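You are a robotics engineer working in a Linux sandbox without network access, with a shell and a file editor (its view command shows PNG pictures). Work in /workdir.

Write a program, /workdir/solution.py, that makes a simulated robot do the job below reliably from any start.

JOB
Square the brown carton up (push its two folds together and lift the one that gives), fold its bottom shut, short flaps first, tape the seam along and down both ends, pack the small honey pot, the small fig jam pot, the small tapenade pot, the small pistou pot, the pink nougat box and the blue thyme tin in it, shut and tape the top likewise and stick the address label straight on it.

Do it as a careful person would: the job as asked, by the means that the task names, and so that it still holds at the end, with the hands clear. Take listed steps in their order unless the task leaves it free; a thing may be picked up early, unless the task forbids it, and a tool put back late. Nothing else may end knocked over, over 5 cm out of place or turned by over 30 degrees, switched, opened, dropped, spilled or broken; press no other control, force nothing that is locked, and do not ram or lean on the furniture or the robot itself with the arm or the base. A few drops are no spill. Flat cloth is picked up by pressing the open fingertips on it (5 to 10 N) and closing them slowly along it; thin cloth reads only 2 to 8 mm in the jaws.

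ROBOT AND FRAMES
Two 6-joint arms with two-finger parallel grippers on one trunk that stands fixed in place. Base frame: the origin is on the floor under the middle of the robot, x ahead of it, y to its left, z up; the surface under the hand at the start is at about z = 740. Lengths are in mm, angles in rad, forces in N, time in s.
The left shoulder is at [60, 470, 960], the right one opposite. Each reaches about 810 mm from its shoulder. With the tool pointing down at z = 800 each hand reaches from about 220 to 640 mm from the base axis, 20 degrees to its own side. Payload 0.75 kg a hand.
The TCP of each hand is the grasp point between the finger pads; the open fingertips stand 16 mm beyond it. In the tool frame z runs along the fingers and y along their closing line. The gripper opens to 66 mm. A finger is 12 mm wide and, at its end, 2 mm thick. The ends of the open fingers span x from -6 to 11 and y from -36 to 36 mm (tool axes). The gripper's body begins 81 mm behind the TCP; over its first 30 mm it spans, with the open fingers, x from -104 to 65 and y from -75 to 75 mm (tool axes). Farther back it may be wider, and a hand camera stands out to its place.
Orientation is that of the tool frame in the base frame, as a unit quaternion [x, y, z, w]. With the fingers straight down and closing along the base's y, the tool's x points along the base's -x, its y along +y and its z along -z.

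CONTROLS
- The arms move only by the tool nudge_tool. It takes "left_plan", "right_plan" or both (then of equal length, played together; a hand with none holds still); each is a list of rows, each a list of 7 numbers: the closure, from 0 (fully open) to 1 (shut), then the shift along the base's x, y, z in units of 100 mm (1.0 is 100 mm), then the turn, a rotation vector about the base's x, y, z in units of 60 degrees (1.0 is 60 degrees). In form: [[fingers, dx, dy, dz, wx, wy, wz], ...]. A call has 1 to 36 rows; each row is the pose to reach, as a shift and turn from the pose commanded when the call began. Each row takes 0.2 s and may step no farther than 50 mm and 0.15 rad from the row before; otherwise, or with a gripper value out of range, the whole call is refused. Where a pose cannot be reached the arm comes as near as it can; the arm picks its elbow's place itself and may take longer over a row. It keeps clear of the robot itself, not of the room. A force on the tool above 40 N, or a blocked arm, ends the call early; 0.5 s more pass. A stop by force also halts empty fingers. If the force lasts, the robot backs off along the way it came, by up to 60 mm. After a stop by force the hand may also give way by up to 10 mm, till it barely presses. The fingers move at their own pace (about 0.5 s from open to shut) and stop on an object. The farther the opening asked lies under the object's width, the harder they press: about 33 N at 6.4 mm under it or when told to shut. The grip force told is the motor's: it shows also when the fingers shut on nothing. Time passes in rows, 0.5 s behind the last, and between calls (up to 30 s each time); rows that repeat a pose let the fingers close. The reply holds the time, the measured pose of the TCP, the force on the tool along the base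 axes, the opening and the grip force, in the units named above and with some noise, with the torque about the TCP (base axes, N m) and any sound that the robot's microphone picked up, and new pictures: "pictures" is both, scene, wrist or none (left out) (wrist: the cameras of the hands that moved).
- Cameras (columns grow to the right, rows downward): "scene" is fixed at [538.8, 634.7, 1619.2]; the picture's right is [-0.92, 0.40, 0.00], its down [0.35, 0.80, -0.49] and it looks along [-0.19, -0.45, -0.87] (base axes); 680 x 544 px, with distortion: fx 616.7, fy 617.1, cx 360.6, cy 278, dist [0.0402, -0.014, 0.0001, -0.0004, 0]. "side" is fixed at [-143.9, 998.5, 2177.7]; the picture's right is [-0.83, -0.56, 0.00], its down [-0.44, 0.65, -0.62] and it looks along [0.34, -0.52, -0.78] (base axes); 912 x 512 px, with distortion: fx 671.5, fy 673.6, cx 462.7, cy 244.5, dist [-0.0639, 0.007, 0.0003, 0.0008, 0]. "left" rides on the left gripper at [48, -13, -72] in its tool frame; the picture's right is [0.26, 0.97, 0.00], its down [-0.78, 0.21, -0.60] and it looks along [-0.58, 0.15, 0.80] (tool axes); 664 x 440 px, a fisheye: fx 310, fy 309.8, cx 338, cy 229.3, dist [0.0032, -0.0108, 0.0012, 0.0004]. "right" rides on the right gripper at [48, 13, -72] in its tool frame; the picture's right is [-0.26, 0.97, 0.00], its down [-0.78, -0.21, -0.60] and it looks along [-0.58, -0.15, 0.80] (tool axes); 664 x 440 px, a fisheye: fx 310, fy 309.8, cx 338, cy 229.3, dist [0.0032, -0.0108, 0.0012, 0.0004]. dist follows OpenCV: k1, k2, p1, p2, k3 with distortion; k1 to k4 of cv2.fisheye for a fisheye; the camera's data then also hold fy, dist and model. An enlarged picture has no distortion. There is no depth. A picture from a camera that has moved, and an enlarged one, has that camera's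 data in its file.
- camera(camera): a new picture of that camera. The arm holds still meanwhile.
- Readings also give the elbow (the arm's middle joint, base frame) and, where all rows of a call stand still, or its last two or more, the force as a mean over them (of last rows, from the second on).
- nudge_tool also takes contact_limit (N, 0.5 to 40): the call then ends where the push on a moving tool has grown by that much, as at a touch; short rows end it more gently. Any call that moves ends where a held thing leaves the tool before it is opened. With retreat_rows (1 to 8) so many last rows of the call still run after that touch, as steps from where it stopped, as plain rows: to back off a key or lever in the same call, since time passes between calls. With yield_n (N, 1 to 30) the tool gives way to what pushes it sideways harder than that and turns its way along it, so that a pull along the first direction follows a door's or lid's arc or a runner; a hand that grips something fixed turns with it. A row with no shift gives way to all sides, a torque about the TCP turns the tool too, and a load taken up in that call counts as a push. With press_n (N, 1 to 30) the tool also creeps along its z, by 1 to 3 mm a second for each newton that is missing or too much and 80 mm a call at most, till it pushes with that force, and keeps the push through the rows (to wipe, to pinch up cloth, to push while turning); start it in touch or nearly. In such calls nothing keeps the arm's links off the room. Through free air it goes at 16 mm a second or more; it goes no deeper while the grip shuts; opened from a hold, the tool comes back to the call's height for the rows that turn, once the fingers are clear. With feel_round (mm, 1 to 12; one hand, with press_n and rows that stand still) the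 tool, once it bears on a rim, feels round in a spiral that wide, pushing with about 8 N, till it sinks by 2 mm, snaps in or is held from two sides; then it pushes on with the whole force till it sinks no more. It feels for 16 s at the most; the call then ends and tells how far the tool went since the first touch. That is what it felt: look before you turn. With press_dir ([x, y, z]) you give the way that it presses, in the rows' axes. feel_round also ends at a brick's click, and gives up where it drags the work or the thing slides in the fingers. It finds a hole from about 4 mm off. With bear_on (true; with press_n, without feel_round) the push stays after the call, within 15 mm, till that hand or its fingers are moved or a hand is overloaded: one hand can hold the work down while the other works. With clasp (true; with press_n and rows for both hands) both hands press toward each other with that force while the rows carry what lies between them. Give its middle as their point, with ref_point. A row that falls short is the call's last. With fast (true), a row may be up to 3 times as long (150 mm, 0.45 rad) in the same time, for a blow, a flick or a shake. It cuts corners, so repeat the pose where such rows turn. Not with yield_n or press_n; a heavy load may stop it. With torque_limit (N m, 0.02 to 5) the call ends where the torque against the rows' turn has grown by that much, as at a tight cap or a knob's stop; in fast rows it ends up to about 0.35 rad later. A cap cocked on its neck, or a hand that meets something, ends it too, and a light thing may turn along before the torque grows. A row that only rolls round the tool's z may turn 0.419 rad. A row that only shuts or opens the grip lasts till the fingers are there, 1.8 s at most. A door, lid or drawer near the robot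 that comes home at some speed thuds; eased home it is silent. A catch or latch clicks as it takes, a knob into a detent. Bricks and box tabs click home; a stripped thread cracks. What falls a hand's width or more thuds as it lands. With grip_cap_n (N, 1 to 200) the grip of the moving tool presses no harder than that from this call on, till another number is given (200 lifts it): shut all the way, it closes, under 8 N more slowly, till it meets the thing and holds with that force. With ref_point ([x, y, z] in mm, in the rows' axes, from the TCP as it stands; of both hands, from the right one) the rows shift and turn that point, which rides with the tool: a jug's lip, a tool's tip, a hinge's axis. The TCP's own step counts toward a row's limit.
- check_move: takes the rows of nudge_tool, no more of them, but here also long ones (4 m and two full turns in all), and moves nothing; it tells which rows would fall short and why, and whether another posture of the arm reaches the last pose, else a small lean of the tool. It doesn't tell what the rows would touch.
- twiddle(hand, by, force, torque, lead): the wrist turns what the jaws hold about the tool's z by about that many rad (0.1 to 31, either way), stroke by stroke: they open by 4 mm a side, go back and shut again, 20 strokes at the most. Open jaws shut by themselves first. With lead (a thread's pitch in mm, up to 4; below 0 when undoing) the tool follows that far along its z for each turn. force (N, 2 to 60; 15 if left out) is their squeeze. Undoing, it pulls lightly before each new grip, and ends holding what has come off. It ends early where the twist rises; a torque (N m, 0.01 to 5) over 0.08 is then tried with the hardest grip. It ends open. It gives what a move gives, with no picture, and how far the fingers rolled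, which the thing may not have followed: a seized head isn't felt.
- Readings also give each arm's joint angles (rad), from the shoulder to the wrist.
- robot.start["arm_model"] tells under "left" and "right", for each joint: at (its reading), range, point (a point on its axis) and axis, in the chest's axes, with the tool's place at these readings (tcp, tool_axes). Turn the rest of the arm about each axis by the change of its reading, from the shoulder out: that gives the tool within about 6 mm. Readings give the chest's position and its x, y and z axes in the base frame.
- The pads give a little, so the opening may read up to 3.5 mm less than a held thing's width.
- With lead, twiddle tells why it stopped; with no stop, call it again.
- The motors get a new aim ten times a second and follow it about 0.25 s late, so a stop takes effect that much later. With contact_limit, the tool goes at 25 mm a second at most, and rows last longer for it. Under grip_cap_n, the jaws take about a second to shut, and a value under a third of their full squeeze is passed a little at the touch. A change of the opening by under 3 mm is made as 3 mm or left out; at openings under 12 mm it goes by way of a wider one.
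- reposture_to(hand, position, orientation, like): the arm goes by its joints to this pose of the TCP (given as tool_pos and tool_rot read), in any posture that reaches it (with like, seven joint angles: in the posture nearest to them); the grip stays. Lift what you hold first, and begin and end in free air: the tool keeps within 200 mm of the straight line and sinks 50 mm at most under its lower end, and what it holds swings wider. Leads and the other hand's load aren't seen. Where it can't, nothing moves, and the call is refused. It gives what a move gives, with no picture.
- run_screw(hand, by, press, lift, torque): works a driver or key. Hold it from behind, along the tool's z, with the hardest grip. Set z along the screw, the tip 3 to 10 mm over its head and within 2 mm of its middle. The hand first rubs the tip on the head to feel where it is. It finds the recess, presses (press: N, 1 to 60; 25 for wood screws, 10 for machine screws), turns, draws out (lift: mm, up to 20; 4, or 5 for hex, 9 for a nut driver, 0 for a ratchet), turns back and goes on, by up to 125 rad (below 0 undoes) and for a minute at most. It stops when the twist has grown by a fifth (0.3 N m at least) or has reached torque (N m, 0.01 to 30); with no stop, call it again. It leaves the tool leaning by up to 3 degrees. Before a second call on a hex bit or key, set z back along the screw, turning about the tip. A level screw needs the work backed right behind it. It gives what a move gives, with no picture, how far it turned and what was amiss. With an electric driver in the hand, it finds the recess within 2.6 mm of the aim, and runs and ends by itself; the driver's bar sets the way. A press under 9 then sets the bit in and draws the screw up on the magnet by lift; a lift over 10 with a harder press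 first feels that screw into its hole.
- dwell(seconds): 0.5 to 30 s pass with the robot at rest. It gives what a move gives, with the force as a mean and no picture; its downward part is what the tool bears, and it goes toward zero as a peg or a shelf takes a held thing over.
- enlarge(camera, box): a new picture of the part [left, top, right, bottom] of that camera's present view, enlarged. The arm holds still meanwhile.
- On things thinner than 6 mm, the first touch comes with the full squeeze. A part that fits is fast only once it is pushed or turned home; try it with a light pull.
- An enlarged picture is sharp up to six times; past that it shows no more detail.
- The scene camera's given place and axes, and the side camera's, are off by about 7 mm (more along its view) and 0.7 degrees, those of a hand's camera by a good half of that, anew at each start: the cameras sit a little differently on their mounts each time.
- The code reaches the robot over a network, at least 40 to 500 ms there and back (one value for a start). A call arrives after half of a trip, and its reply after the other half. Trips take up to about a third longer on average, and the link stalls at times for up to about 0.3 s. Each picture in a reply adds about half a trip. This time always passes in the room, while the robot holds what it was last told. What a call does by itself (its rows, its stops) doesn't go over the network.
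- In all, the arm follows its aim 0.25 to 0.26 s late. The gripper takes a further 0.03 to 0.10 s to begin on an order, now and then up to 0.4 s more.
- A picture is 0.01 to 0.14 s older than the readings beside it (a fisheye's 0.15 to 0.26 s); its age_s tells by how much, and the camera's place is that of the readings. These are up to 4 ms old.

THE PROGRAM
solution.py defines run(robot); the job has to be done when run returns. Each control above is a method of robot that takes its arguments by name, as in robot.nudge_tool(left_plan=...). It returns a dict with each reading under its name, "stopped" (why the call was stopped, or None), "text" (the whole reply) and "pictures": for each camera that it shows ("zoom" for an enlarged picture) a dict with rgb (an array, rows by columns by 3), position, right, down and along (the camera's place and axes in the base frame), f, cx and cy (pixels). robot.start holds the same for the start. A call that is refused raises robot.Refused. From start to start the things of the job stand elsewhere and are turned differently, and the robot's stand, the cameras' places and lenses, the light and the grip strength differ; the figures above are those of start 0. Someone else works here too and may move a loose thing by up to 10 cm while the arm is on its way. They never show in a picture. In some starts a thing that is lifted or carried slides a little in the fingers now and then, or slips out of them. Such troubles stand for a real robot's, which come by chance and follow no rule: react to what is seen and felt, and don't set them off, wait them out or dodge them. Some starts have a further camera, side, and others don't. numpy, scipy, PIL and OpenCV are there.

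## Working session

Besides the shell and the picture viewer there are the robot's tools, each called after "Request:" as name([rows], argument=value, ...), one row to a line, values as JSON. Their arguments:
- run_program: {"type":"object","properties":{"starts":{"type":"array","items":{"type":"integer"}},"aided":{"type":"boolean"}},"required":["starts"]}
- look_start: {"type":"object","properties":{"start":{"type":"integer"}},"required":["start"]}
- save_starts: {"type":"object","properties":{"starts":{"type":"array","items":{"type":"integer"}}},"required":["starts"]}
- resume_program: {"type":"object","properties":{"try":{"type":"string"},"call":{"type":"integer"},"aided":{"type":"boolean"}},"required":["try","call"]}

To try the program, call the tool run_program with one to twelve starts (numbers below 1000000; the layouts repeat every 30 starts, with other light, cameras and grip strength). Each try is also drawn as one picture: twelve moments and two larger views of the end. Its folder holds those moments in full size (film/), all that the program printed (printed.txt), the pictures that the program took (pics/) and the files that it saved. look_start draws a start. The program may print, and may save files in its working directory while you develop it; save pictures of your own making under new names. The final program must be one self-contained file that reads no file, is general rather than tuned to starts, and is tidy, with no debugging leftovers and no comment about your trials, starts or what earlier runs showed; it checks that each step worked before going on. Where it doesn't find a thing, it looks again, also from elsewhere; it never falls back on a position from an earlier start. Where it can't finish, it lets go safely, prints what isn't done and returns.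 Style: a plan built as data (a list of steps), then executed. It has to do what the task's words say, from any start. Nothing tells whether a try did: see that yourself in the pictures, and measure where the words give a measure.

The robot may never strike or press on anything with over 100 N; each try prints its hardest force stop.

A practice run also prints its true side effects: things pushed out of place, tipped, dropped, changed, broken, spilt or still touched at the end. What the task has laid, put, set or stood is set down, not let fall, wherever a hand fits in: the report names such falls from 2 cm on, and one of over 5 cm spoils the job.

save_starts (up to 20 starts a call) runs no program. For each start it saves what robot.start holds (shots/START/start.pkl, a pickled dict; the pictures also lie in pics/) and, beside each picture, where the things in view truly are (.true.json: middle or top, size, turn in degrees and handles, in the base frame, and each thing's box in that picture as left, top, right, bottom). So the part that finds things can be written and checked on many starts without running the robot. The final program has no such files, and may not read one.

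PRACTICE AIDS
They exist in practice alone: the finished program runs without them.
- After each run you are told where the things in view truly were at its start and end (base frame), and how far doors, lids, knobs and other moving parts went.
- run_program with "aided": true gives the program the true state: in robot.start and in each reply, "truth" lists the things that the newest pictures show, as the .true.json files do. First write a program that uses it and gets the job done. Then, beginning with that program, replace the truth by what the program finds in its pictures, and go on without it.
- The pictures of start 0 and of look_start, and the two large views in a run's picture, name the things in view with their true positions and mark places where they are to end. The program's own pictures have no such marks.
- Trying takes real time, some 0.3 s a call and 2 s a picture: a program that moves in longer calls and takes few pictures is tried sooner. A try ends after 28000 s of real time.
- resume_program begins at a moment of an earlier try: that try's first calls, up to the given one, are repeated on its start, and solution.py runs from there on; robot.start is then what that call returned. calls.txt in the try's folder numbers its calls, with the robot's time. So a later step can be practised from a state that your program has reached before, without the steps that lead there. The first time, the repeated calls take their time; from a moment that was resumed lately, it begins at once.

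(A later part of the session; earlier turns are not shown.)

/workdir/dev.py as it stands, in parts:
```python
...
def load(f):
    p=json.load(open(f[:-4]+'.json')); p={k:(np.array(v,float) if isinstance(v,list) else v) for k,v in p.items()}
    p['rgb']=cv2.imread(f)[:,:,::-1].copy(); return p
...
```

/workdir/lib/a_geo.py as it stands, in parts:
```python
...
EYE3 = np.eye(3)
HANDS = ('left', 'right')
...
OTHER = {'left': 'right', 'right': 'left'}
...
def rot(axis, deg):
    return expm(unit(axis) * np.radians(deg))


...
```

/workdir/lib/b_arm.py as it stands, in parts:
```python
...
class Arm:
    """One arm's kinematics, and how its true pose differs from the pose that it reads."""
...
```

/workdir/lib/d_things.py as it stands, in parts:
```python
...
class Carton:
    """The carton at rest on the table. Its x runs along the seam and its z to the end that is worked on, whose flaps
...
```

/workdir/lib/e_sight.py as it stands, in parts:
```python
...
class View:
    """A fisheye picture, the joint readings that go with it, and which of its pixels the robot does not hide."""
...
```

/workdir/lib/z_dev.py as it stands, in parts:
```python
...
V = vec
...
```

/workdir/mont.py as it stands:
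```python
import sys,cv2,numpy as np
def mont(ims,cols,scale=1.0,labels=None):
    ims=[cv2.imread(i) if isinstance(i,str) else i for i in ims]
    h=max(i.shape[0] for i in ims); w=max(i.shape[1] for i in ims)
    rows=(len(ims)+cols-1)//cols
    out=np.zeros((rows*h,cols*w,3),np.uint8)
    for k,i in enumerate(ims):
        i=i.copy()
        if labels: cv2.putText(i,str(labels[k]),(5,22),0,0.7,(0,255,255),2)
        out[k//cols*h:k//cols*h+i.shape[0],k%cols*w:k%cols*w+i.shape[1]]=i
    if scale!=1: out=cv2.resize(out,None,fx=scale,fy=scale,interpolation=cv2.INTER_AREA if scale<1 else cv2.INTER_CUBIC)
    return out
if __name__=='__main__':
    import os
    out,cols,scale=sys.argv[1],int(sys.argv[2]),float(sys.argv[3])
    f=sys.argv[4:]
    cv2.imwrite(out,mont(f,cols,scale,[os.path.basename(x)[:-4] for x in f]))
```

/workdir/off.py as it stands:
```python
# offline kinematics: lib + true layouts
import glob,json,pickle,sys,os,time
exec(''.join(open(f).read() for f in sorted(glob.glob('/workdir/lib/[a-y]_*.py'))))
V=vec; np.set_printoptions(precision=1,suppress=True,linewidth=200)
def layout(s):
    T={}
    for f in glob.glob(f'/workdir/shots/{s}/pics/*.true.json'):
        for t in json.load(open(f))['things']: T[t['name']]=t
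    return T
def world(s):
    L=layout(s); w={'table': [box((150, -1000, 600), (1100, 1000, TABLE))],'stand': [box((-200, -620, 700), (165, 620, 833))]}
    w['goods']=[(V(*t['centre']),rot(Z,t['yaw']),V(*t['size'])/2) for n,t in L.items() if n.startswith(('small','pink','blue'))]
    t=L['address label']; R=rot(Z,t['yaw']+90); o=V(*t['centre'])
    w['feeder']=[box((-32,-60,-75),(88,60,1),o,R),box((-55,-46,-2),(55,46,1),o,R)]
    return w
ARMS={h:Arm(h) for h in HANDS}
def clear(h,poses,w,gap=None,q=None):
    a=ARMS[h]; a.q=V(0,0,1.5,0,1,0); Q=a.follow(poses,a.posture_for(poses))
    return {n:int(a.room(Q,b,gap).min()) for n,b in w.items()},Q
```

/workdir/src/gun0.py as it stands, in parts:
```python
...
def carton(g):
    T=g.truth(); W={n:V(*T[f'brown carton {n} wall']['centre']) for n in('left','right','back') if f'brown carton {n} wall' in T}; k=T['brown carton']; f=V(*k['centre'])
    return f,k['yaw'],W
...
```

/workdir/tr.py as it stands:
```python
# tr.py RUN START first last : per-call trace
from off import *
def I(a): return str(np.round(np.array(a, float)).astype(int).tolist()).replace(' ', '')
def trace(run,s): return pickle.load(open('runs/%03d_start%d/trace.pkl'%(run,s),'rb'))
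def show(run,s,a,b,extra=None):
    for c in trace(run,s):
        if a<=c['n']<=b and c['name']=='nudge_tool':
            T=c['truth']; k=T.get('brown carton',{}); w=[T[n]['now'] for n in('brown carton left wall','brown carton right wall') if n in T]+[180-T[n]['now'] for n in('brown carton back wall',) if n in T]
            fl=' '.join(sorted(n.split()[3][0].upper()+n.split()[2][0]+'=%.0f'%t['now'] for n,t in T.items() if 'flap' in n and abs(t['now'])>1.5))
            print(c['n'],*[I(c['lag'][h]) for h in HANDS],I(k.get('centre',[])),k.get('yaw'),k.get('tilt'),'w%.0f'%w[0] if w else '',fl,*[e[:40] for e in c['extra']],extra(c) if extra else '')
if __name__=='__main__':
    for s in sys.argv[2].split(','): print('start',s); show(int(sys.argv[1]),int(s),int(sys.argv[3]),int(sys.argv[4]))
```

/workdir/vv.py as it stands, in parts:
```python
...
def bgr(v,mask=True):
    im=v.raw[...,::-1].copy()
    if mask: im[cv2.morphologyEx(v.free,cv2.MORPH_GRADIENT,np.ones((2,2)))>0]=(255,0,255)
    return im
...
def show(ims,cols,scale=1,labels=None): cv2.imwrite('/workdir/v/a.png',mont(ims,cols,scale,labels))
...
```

```bash
cd /workdir; cat lib/e_sight.py; cat vv.py; python3 - <<'E'
import pickle,glob,re
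from tr import *
for s in (6,):
    print([(c['n'],c['gap']['left'],c['gap']['right']) for c in trace(66,s) if c['step'] in(6,7) and min(c['gap'].values())<5])
M=pickle.load(open('runs/066_start13/metas.pkl','rb')); print([(n,m['tag'],m['h'][0]) for n,m in M.items()]); print(sorted(os.path.basename(f) for f in glob.glob('runs/066_start13/pics/*.png'))); print(M[2]['pic'])
E
```

```text
# ---------------------------------------------------------------- pictures from the hands' cameras

def cast(origin, rays, boxes):
    """How far each ray goes until it meets one of the boxes."""
    best = np.full(len(rays), np.inf)
    for middle, axes, half in boxes:
        o, d = (origin - middle) @ axes, rays @ axes + 1e-9
        a, b = (-half - o) / d, (half - o) / d
        enter, leave = np.minimum(a, b).max(1), np.maximum(a, b).min(1)
        best = np.where((enter < leave) & (enter > 0), np.minimum(enter, best), best)
    return best


def sample(image, uv):
    flat = uv.reshape(-1, 1, 2).astype(np.float32)
    parts = [cv2.remap(image, flat[k:k + 30000], None, cv2.INTER_LINEAR) for k in range(0, len(flat), 30000)]
    return np.concatenate(parts).reshape(uv.shape[:-1] + image.shape[2:])


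class View:
    """A fisheye picture, the joint readings that go with it, and which of its pixels the robot does not hide."""

    def __init__(self, arm, other, picture):
        self.arm, self.q = arm, arm.q
        p, R = arm.read_pose(arm.q)
        self.mount = R.T @ (picture['position'] - p), R.T @ np.array([picture[k] for k in ('right', 'down', 'along')]).T
        self.focus, self.centre, self.dist = vec(picture['f'], picture['fy']), vec(picture['cx'], picture['cy']), picture['dist']
        self.rgb = cv2.GaussianBlur(picture['rgb'].astype(np.float32), (0, 0), .7)
        self.camera = self.pose()
        rows, columns = self.rgb.shape[:2]
        uv = np.stack(np.meshgrid(np.arange(1.5, columns, 4), np.arange(1.5, rows, 4)), -1)
        p, R = arm.pose()
        fingers = [(p + R @ c, R, half + 1.5) for name, (c, _, half) in hand_boxes(arm.side, arm.gap).items() if 'finger' in name]
        clear = np.isinf(cast(self.camera[0], self.rays(uv.reshape(-1, 2)), fingers + other.boxes())).reshape(uv.shape[:2])
        clear &= norm(uv - self.centre) < 1.04 * self.focus[0]
        self.free = cv2.resize(clear.astype(np.float32), (columns, rows), interpolation=cv2.INTER_NEAREST)

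    def pose(self, errors=None):
        e = self.arm.errors if errors is None else errors
        p, R = self.arm.pose(self.q, e)
        return p + R @ (self.mount[0] + e[12:15]), R @ expm(np.radians(e[15:18])) @ self.mount[1]

    def stretch(self, angle):
        return 1 + sum(k * np.minimum(angle, 1.3) ** (2 * n + 2) for n, k in enumerate(self.dist))

    def project(self, points, camera=None):
        origin, axes = camera or self.camera
        d = (points - origin) @ axes
        r = norm(d[..., :2]) + 1e-9
        angle = np.arctan2(r, d[..., 2])
        return self.centre + self.focus * d[..., :2] * (angle * self.stretch(angle) / r)[..., None]

    def rays(self, uv):
        xy = (uv - self.centre) / self.focus
        r = angle = norm(xy) + 1e-9
        for _ in range(5):
            angle = r / self.stretch(angle)
        return np.column_stack([xy * (np.sin(angle) / r)[:, None], np.cos(angle)]) @ self.camera[1].T

    def across(self, points, along, out):
        """Where edge points lie in the picture, and the unit steps across their edges there, toward out."""
        uv = self.project(points)
        step = unit(self.project(points + along) - uv)[:, ::-1] * [1, -1]
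        return uv, step * np.sign(((self.project(points + out) - uv) * step).sum(1))[:, None]

    def trace(self, uv, step, like, reach):
        """For each expected edge point: how far along its step a thing of this likeness ends, or nan."""
        s = np.arange(-reach - 4, reach + 5)
        line = uv[:, None] + step[:, None] * s[:, None]
        rgb, free = sample(self.rgb, line), sample(self.free, line) > .99
        alike = like(rgb)
        change = np.pad(norm(rgb[:, 2:] - rgb[:, :-2]), ((0, 0), (1, 1)))
        inside, outside = (alike[:, :-8] + alike[:, 1:-7]) / 2, (alike[:, 8:] + alike[:, 7:-1]) / 2
        strength = change[:, 4:-4] * inside * np.clip(1.05 + 2 / reach - outside, 0, 1) * free[:, :-8] * free[:, 8:]
        best, rows = (strength * (1 - .4 * (s[4:-4] / reach) ** 2)).argmax(1), np.arange(len(uv))
        near = best[:, None] + 4 + np.arange(-2, 3)
        weight = change[rows[:, None], near] ** 3 + 1e-6
        return np.where(strength[rows, best] > 12, (weight * s[near]).sum(1) / weight.sum(1), np.nan)


class Match:
    """Edges that were expected in a view, and where they were found."""

    def __init__(self, view, edges, like, reach):
        uv, step = view.across(*edges)
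        off = view.trace(uv, step, like, reach)
        self.view, self.used, self.count = view, np.isfinite(off), (sample(view.free, uv) > .5).sum()
        self.step, self.found = step[self.used], (uv + step * off[:, None])[self.used]
        self.share = (abs(off[self.used]) < 1.5).sum() / max(self.count, 30)

    def misfit(self, points, camera=None):
        return ((self.view.project(points[self.used], camera) - self.found) * self.step).sum(1)


def ramp(x, low, high):
    return np.clip((x - low) / (high - low), 0, 1)


def tints(rgb):
    """Red over green and green over blue as shares of the brightness, and the brightness."""
    r, g, b = np.moveaxis(rgb, -1, 0)
    return (r - g) / (r + g + b + 30), (g - b) / (r + g + b + 30), (r + g + b) / 3


def brown(rgb):
    warm, yellow, light = tints(rgb)
    return ramp(warm, -.02, 0) * ramp(warm + yellow, .04, .08) * ramp(light, 20, 35)


def dark(rgb):
    return ramp(rgb.max(-1), 150, 70)


def polygon(corners, step=10, closed=True):
    """Edge points of a level polygon that runs counterclockwise: places, directions along and outward."""
    corners, parts = np.array(corners, float), []
    for a, b in zip(corners, np.roll(corners, -1, 0)[:None if closed else -1]):
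        if norm(b - a) > 12:
            t = np.linspace(4, norm(b - a) - 4, int(norm(b - a) / step) + 2)[:, None]
            parts.append(np.stack([a + t * unit(b - a), 0 * t + unit(b - a), 0 * t + np.cross(unit(b - a), Z)]))
    return np.concatenate(parts, 1)


def moved(edges, place):
    """Edges of a thing at a place (x, y, heading)."""
    out = edges @ rot(Z, place[2]).T
    out[0, :, :2] += place[:2]
    return out


def refine(x, spread, measure, reaches, centre=None):
    """Robust Gauss-Newton. measure(x, reach) looks for edges and gives their misfit as a function of x."""
    x, centre = np.array(x, float), np.array(x if centre is None else centre, float)
    for reach in reaches:
        misfit = measure(x, reach)
        r = misfit(x)
        J = np.array([(misfit(x + d) - r) / .01 for d in np.diag(.01 * spread)]).T
        step = np.zeros(len(x))
        for scale in np.maximum(.7, reach / vec(2, 3, 4, 6, 6, 6)):
            W = J.T / (1 + ((r + J @ step) / scale) ** 2) / (4 + scale ** 2)
            step = -np.linalg.solve(W @ J + np.eye(len(x)), W @ r + (x - centre) / spread)
        x = x + step * spread
    return x


def search(views, edges, like, place, span, width):
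    """The place (x, y, heading) within a span of the given one at which a thing's outline best parts its colour from the rest."""
    radius = norm(edges[0, :, :2]).max()
    edges, steps = edges[:, ::edges.shape[1] // 70 + 1], vec(1, 1, np.degrees(1 / radius)) * width * .7
    grid = [np.linspace(-s, s, 2 * int(np.ceil(s / d)) + 1) + p for p, s, d in zip(place, span, steps)]
    shifts = np.stack(np.meshgrid(grid[0], grid[1], 0), -1).reshape(-1, 1, 3)
    scores = np.zeros((len(grid[2]), len(shifts)))
    for view in views:
        blur = width * view.focus[0] / norm(view.camera[0] - vec(*place[:2], edges[0, :, 2].mean())) / 2.5
        image = cv2.GaussianBlur((like(view.rgb) - .5) * view.free, (0, 0), blur)
        for k, turn in enumerate(grid[2]):
            points, _, out = edges @ rot(Z, turn).T
            for sign in (1, -1):
                scores[k] += sign * sample(image, view.project(points - sign * width * out + shifts)).mean(1) / len(views)
    k, n = np.unravel_index(scores.argmax(), scores.shape)
    return vec(*shifts[n, 0, :2], grid[2][k]), scores[k, n]
from off import *
from mont import mont
def load_views(run,s):
    L=pickle.load(open('runs/%03d_start%d/views.pkl'%(run,s),'rb')); A={h:Arm(h) for h in HANDS}; out=[]
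    for d in L:
        for h in HANDS:
            A[h].q=d['q'][h]; A[h].gap=d['gap'][h]; A[h].grip=1-min(d['gap'][h],66)/66
            if 'errors' in d: A[h].errors=d['errors'][h].copy(); A[h].cargo=d['cargo'][h]
        pic={**d['pic'],'rgb':cv2.imdecode(d['pic']['rgb'],1)}; v=View(A[d['h']],A[OTHER[d['h']]],pic); v.raw=pic['rgb']; v.tag=d['tag']; v.truth=d['truth']; v.d=d; out.append(v)
    return out,A
def bgr(v,mask=True):
    im=v.raw[...,::-1].copy()
    if mask: im[cv2.morphologyEx(v.free,cv2.MORPH_GRADIENT,np.ones((2,2)))>0]=(255,0,255)
    return im
def dots(im,uv,col=(0,0,255),r=1):
    for p in uv:
        if np.isfinite(p).all() and abs(p).max()<5000: cv2.circle(im,tuple(np.round(p*16).astype(int)),int(16*r),col,-1,cv2.LINE_AA,4)
    return im
def show(ims,cols,scale=1,labels=None): cv2.imwrite('/workdir/v/a.png',mont(ims,cols,scale,labels))
if os.path.exists('/workdir/v/a.png'): os.remove('/workdir/v/a.png')
[(127, 32.8, 0.0), (128, 32.8, 0.0), (129, 32.8, 0.0), (130, 2.2, 0.0), (131, 2.2, 0.0), (132, 26.2, 0.0), (133, 26.2, 0.0), (134, 66.0, 0.0), (135, 66.0, 0.0), (136, 66.0, 0.0), (137, 66.0, 0.0), (146, 2.2, 66.0), (147, 2.5, 66.0), (148, 2.2, 66.0), (162, 66.0, 2.5), (163, 66.0, 2.5), (164, 66.0, 2.5)]
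[(2, 'cal', 'r'), (5, 'cal', 'r'), (9, 'cal', 'r'), (13, 'cal', 'r'), (16, 'cal', 'r'), (20, 'cal', 'r'), (24, 'cal', 'r'), (27, 'cal', 'r'), (32, 'cal', 'l'), (36, 'cal', 'l'), (40, 'cal', 'l'), (43, 'cal', 'l'), (47, 'cal', 'l'), (51, 'cal', 'l'), (54, 'cal', 'l'), (59, 'survey', 'r'), (62, 'survey', 'l'), (65, 'flat', 'r'), (77, 'flat', 'r'), (97, 'carton', 'l'), (112, 'carton', 'l'), (126, 'carton', 'l'), (137, 'carton', 'l'), (170, 'carton', 'r'), (173, 'gun', 'r'), (201, 'tape', 'l'), (222, 'carton', 'l'), (236, 'carton', 'l'), (245, 'carton', 'r'), (248, 'good honey pot', 'l'), (261, 'packed honey pot', 'l'), (265, 'good fig jam pot', 'l'), (278, 'packed fig jam pot', 'l'), (282, 'good tapenade pot', 'l'), (295, 'packed tapenade pot', 'l'), (299, 'good pistou pot', 'l'), (312, 'packed pistou pot', 'l'), (316, 'good nougat box', 'l'), (330, 'packed nougat box', 'l'), (335, 'good thyme tin', 'l'), (349, 'packed thyme tin', 'l'), (363, 'carton', 'l'), (371, 'carton', 'l')]
['000_left.png', '000_right.png', '000_scene.png', '000_side.png', '002_right.png', '005_right.png', '011_right.png', '016_right.png', '019_right.png', '024_right.png', '029_right.png', '033_right.png', '039_left.png', '044_left.png', '049_left.png', '053_left.png', '058_left.png', '063_left.png', '067_left.png', '073_right.png', '077_left.png', '080_right.png', '095_right.png', '121_left.png', '139_left.png', '155_left.png', '168_left.png', '206_right.png', '209_right.png', '241_left.png', '264_left.png', '279_left.png', '288_right.png', '291_left.png', '305_left.png', '310_left.png', '324_left.png', '328_left.png', '342_left.png', '346_left.png', '360_left.png', '364_left.png', '379_left.png', '384_left.png', '399_left.png', '413_left.png', '422_left.png']
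{'position': array([ 303.4,   13.1, 1032.2]), 'right': array([ 0.2,  1. , -0. ]), 'down': array([ 0.8, -0.2,  0.6]), 'along': array([ 0.6, -0.2, -0.8]), 'f': 310.0, 'cx': 338.0, 'cy': 229.3, 'fy': 309.8, 'dist': array([ 0., -0.,  0.,  0.]), 'model': 'fisheye', 'age_s': 0.202}
```

```bash
cd /workdir; cat >> vv.py <<'E'
def I(a): return str(np.round(np.array(a, float)).astype(int).tolist()).replace(' ', '')
def views(run,s,pick=lambda m:True):
    """Views of a run (metas.pkl); v.m holds the meta, v.carton the expected carton."""
    d='/workdir/runs/%03d_start%d/'%(run,s); M=pickle.load(open(d+'metas.pkl','rb')); F=[f for f in sorted(glob.glob(d+'pics/*.png')) if not os.path.basename(f).startswith('000')]; out=[]
    for (n,m),f in zip(M.items(),F[-len(M):] if len(F)>len(M) and 'resumed' in next(iter(M.values())) else F):
        if not pick(m): continue
        A={h:Arm(h) for h in HANDS}
        for h in HANDS:
            for k in('q','gap','errors','cargo','grip'): setattr(A[h],k,m[k][h])
        pic={**m['pic'],'rgb':cv2.imread(f)[...,::-1]}; v=View(A[m['h']],A[OTHER[m['h']]],pic); v.raw=pic['rgb']; v.m=m; v.tag=m['tag']; v.n=n; v.name=f'{run}/{s}/{m["step"]}'; v.carton=None
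        if m['carton']: v.carton=Carton((0,0),EYE3); v.carton.__dict__.update(m['carton'])
        out.append(v)
    return out
def tpoint(v,p): g=v.m['gauge']; return rot(Z,g[2])@V(*p)+V(*g[:2],0)
def tplace(v,name,turn=0,off=(0,0,0)):
    t=[t for n,t in v.m['truth'].items() if n.endswith(name)]
    if not t: return None
    t=t[0]; a=t['yaw']+turn+v.m['gauge'][2]; return V(*(tpoint(v,t['centre'])+rot(Z,a)@off)[:2],a)
E
cat > t21.py <<'E'
from vv import *
vs=views(66,13,lambda m:m['tag'] in('survey','carton','gun','tape'))
show([bgr(v) for v in vs],4,.6,[v.name+v.tag for v in vs])
E
python3 t21.py
```

```text
(no output)
```

View /workdir/v/a.png

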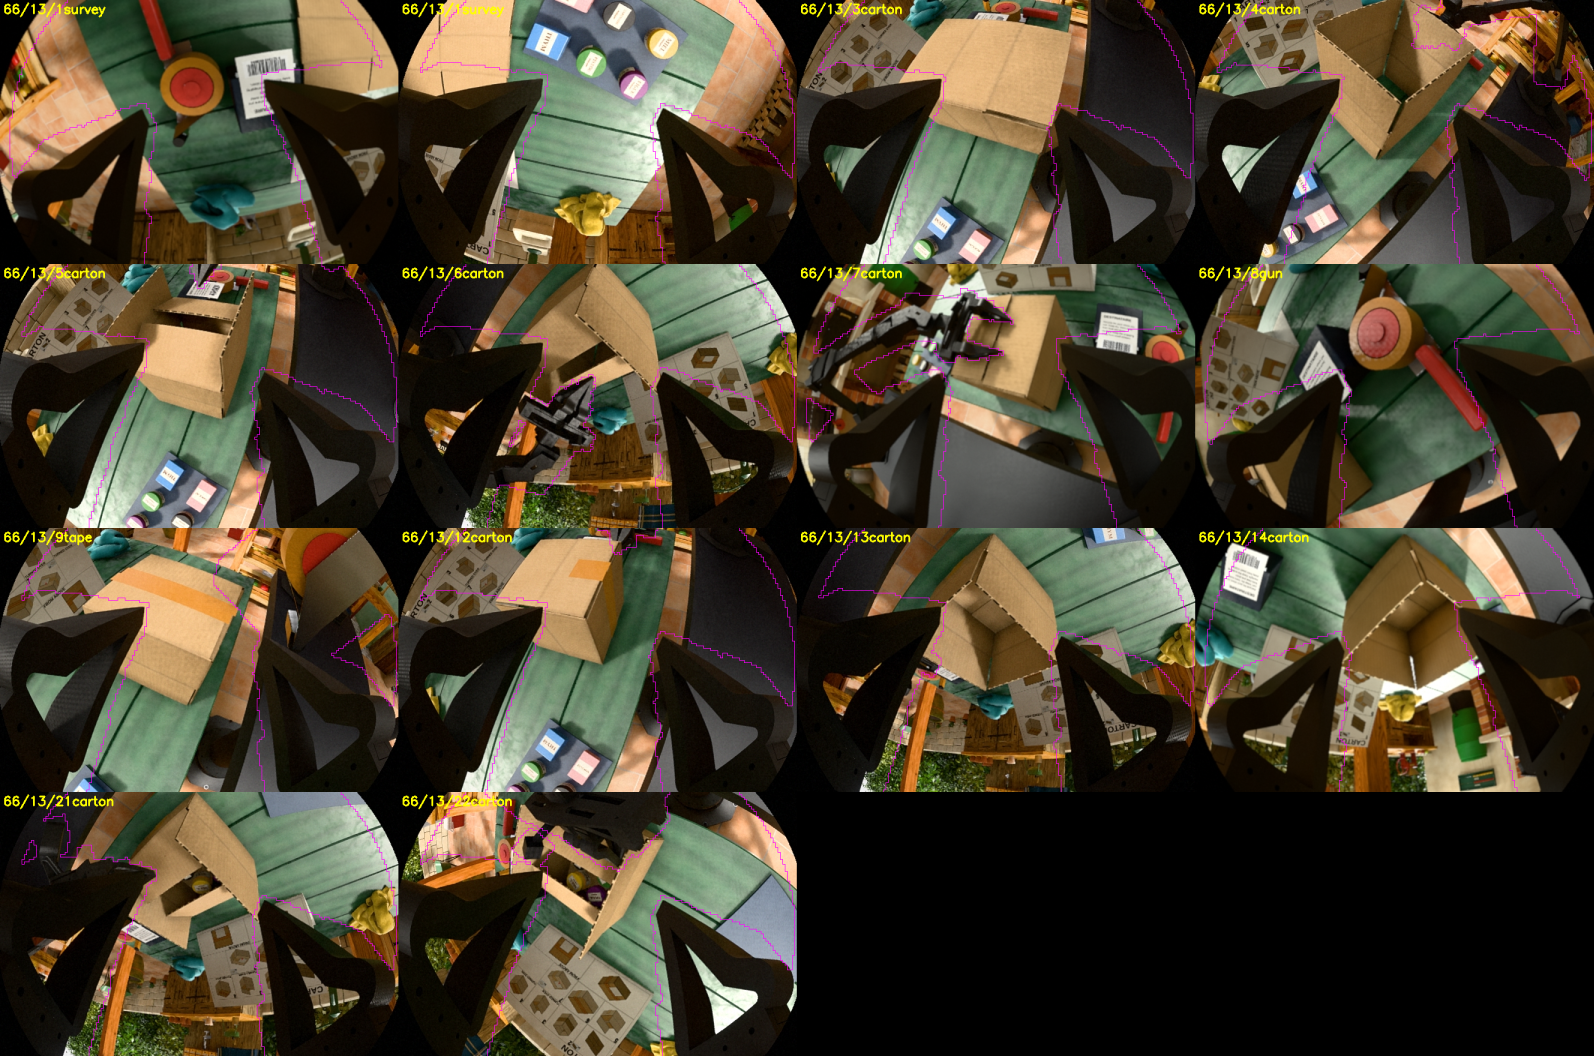

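```bash
cd /workdir; cat > t21.py <<'E'
from vv import *
vs=[v for s in(6,12,13,16) for v in views(66,s,lambda m:m['tag'] in('good honey pot','good tapenade pot'))]+views(66,13,lambda m:m['tag'] in('packed pistou pot','packed thyme tin'))+views(65,24,lambda m:m['tag'] in('good honey pot',))+views(65,10,lambda m:m['tag'] in('good honey pot',))
show([bgr(v,False)[:330,110:560] for v in vs],4,.9,[v.name+v.tag for v in vs])
print(vs[0].m['truth']['small honey pot'],vs[0].m['truth']['blue thyme tin'],vs[0].m['truth'].get('preserves board'))
E
python3 t21.py
```

```text
{'name': 'small honey pot', 'centre': [494.0, 508.0, 769.0], 'size': [49.0, 49.0, 42.0], 'yaw': -55.0, 'tilt': 0, 'foot_top_z': [748.0, 790.0]} {'name': 'blue thyme tin', 'centre': [411.0, 342.0, 765.0], 'size': [45.0, 62.0, 34.0], 'yaw': -55.0, 'tilt': 0, 'foot_top_z': [748.0, 782.0]} {'name': 'preserves board', 'centre': [452.0, 425.0, 744.0], 'size': [180.0, 250.0, 8.0], 'yaw': -55.0, 'tilt': 0, 'foot_top_z': [740.0, 748.0]}
```

View /workdir/v/a.png

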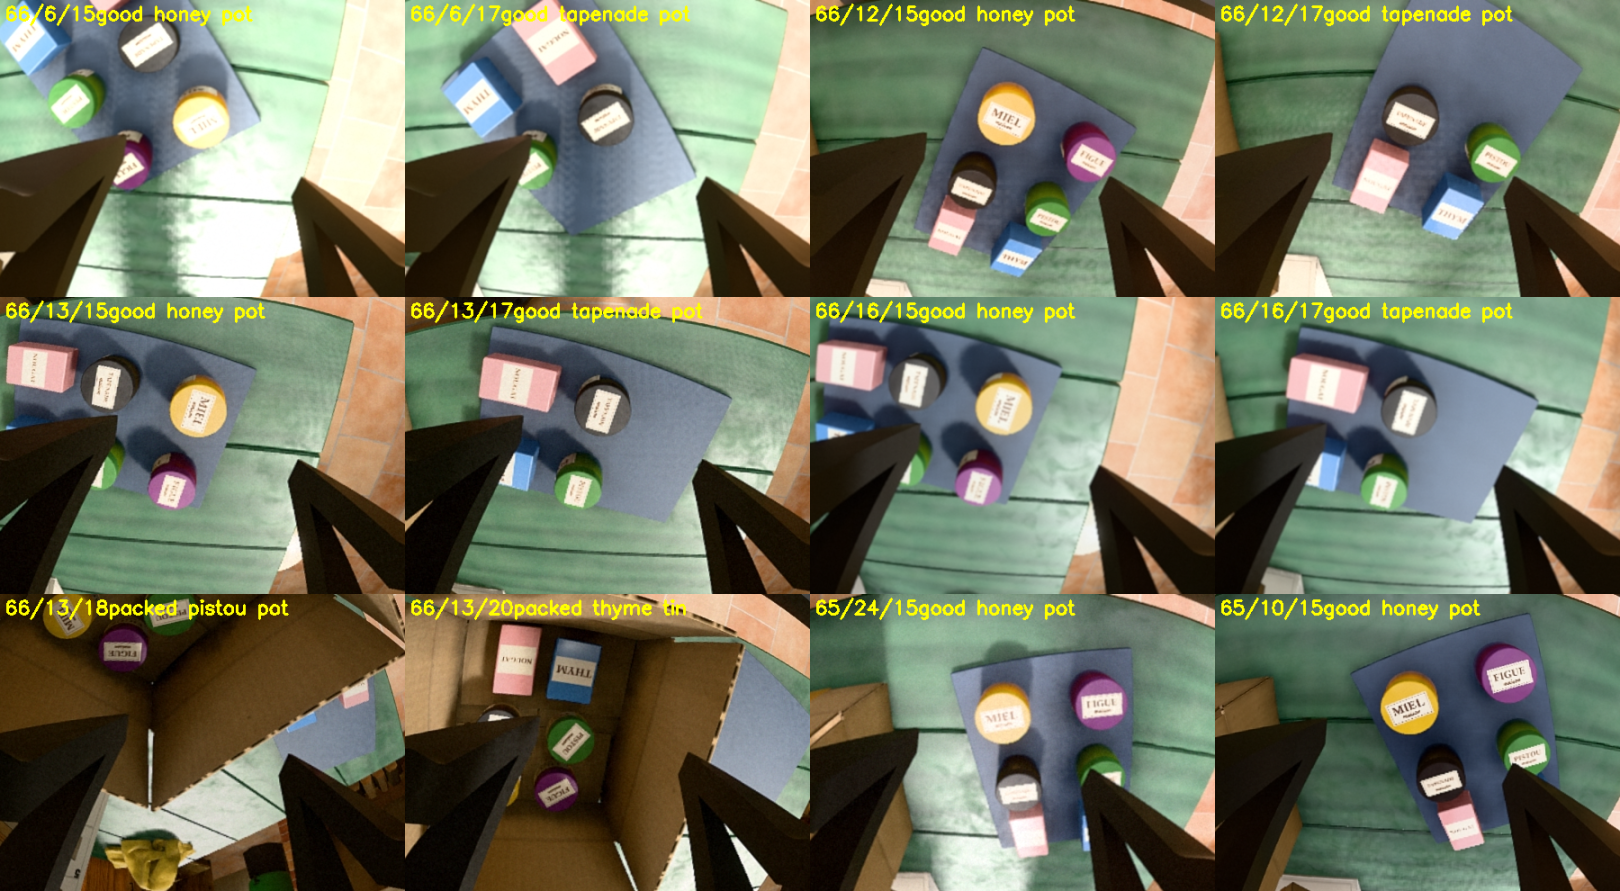

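```bash
cd /workdir && wc -l lib/*.py && cat mk3.sh
```

```text
   92 lib/a_geo.py
  189 lib/b_arm.py
  138 lib/c_rig.py
   90 lib/d_things.py
  163 lib/e_sight.py
  127 lib/f_eyes.py
  421 lib/g_job.py
   40 lib/h_plan.py
  124 lib/z_dev.py
 1384 total
#!/bin/bash
# mk3.sh LAST [run call start] : dev build into solution.py (extra overrides from exp/over.py)
cd /workdir; cat lib/[a-y]_*.py lib/z_dev.py > solution.py
python3 - "$1" "$2" "$3" "$4" >> solution.py <<'P'
import sys,pickle,glob
print('DRY=False; LAST=%s'%sys.argv[1])
if not sys.argv[2]: print('STATE=None')
else:
    d=glob.glob('runs/%03d_start%s'%(int(sys.argv[2]),sys.argv[4]))[0]
    print('STATE=pickle.loads(%r)'%pickle.load(open(d+'/states.pkl','rb'))[int(sys.argv[3])])
P
[ -f exp/over.py ] && cat exp/over.py >> solution.py
true
```

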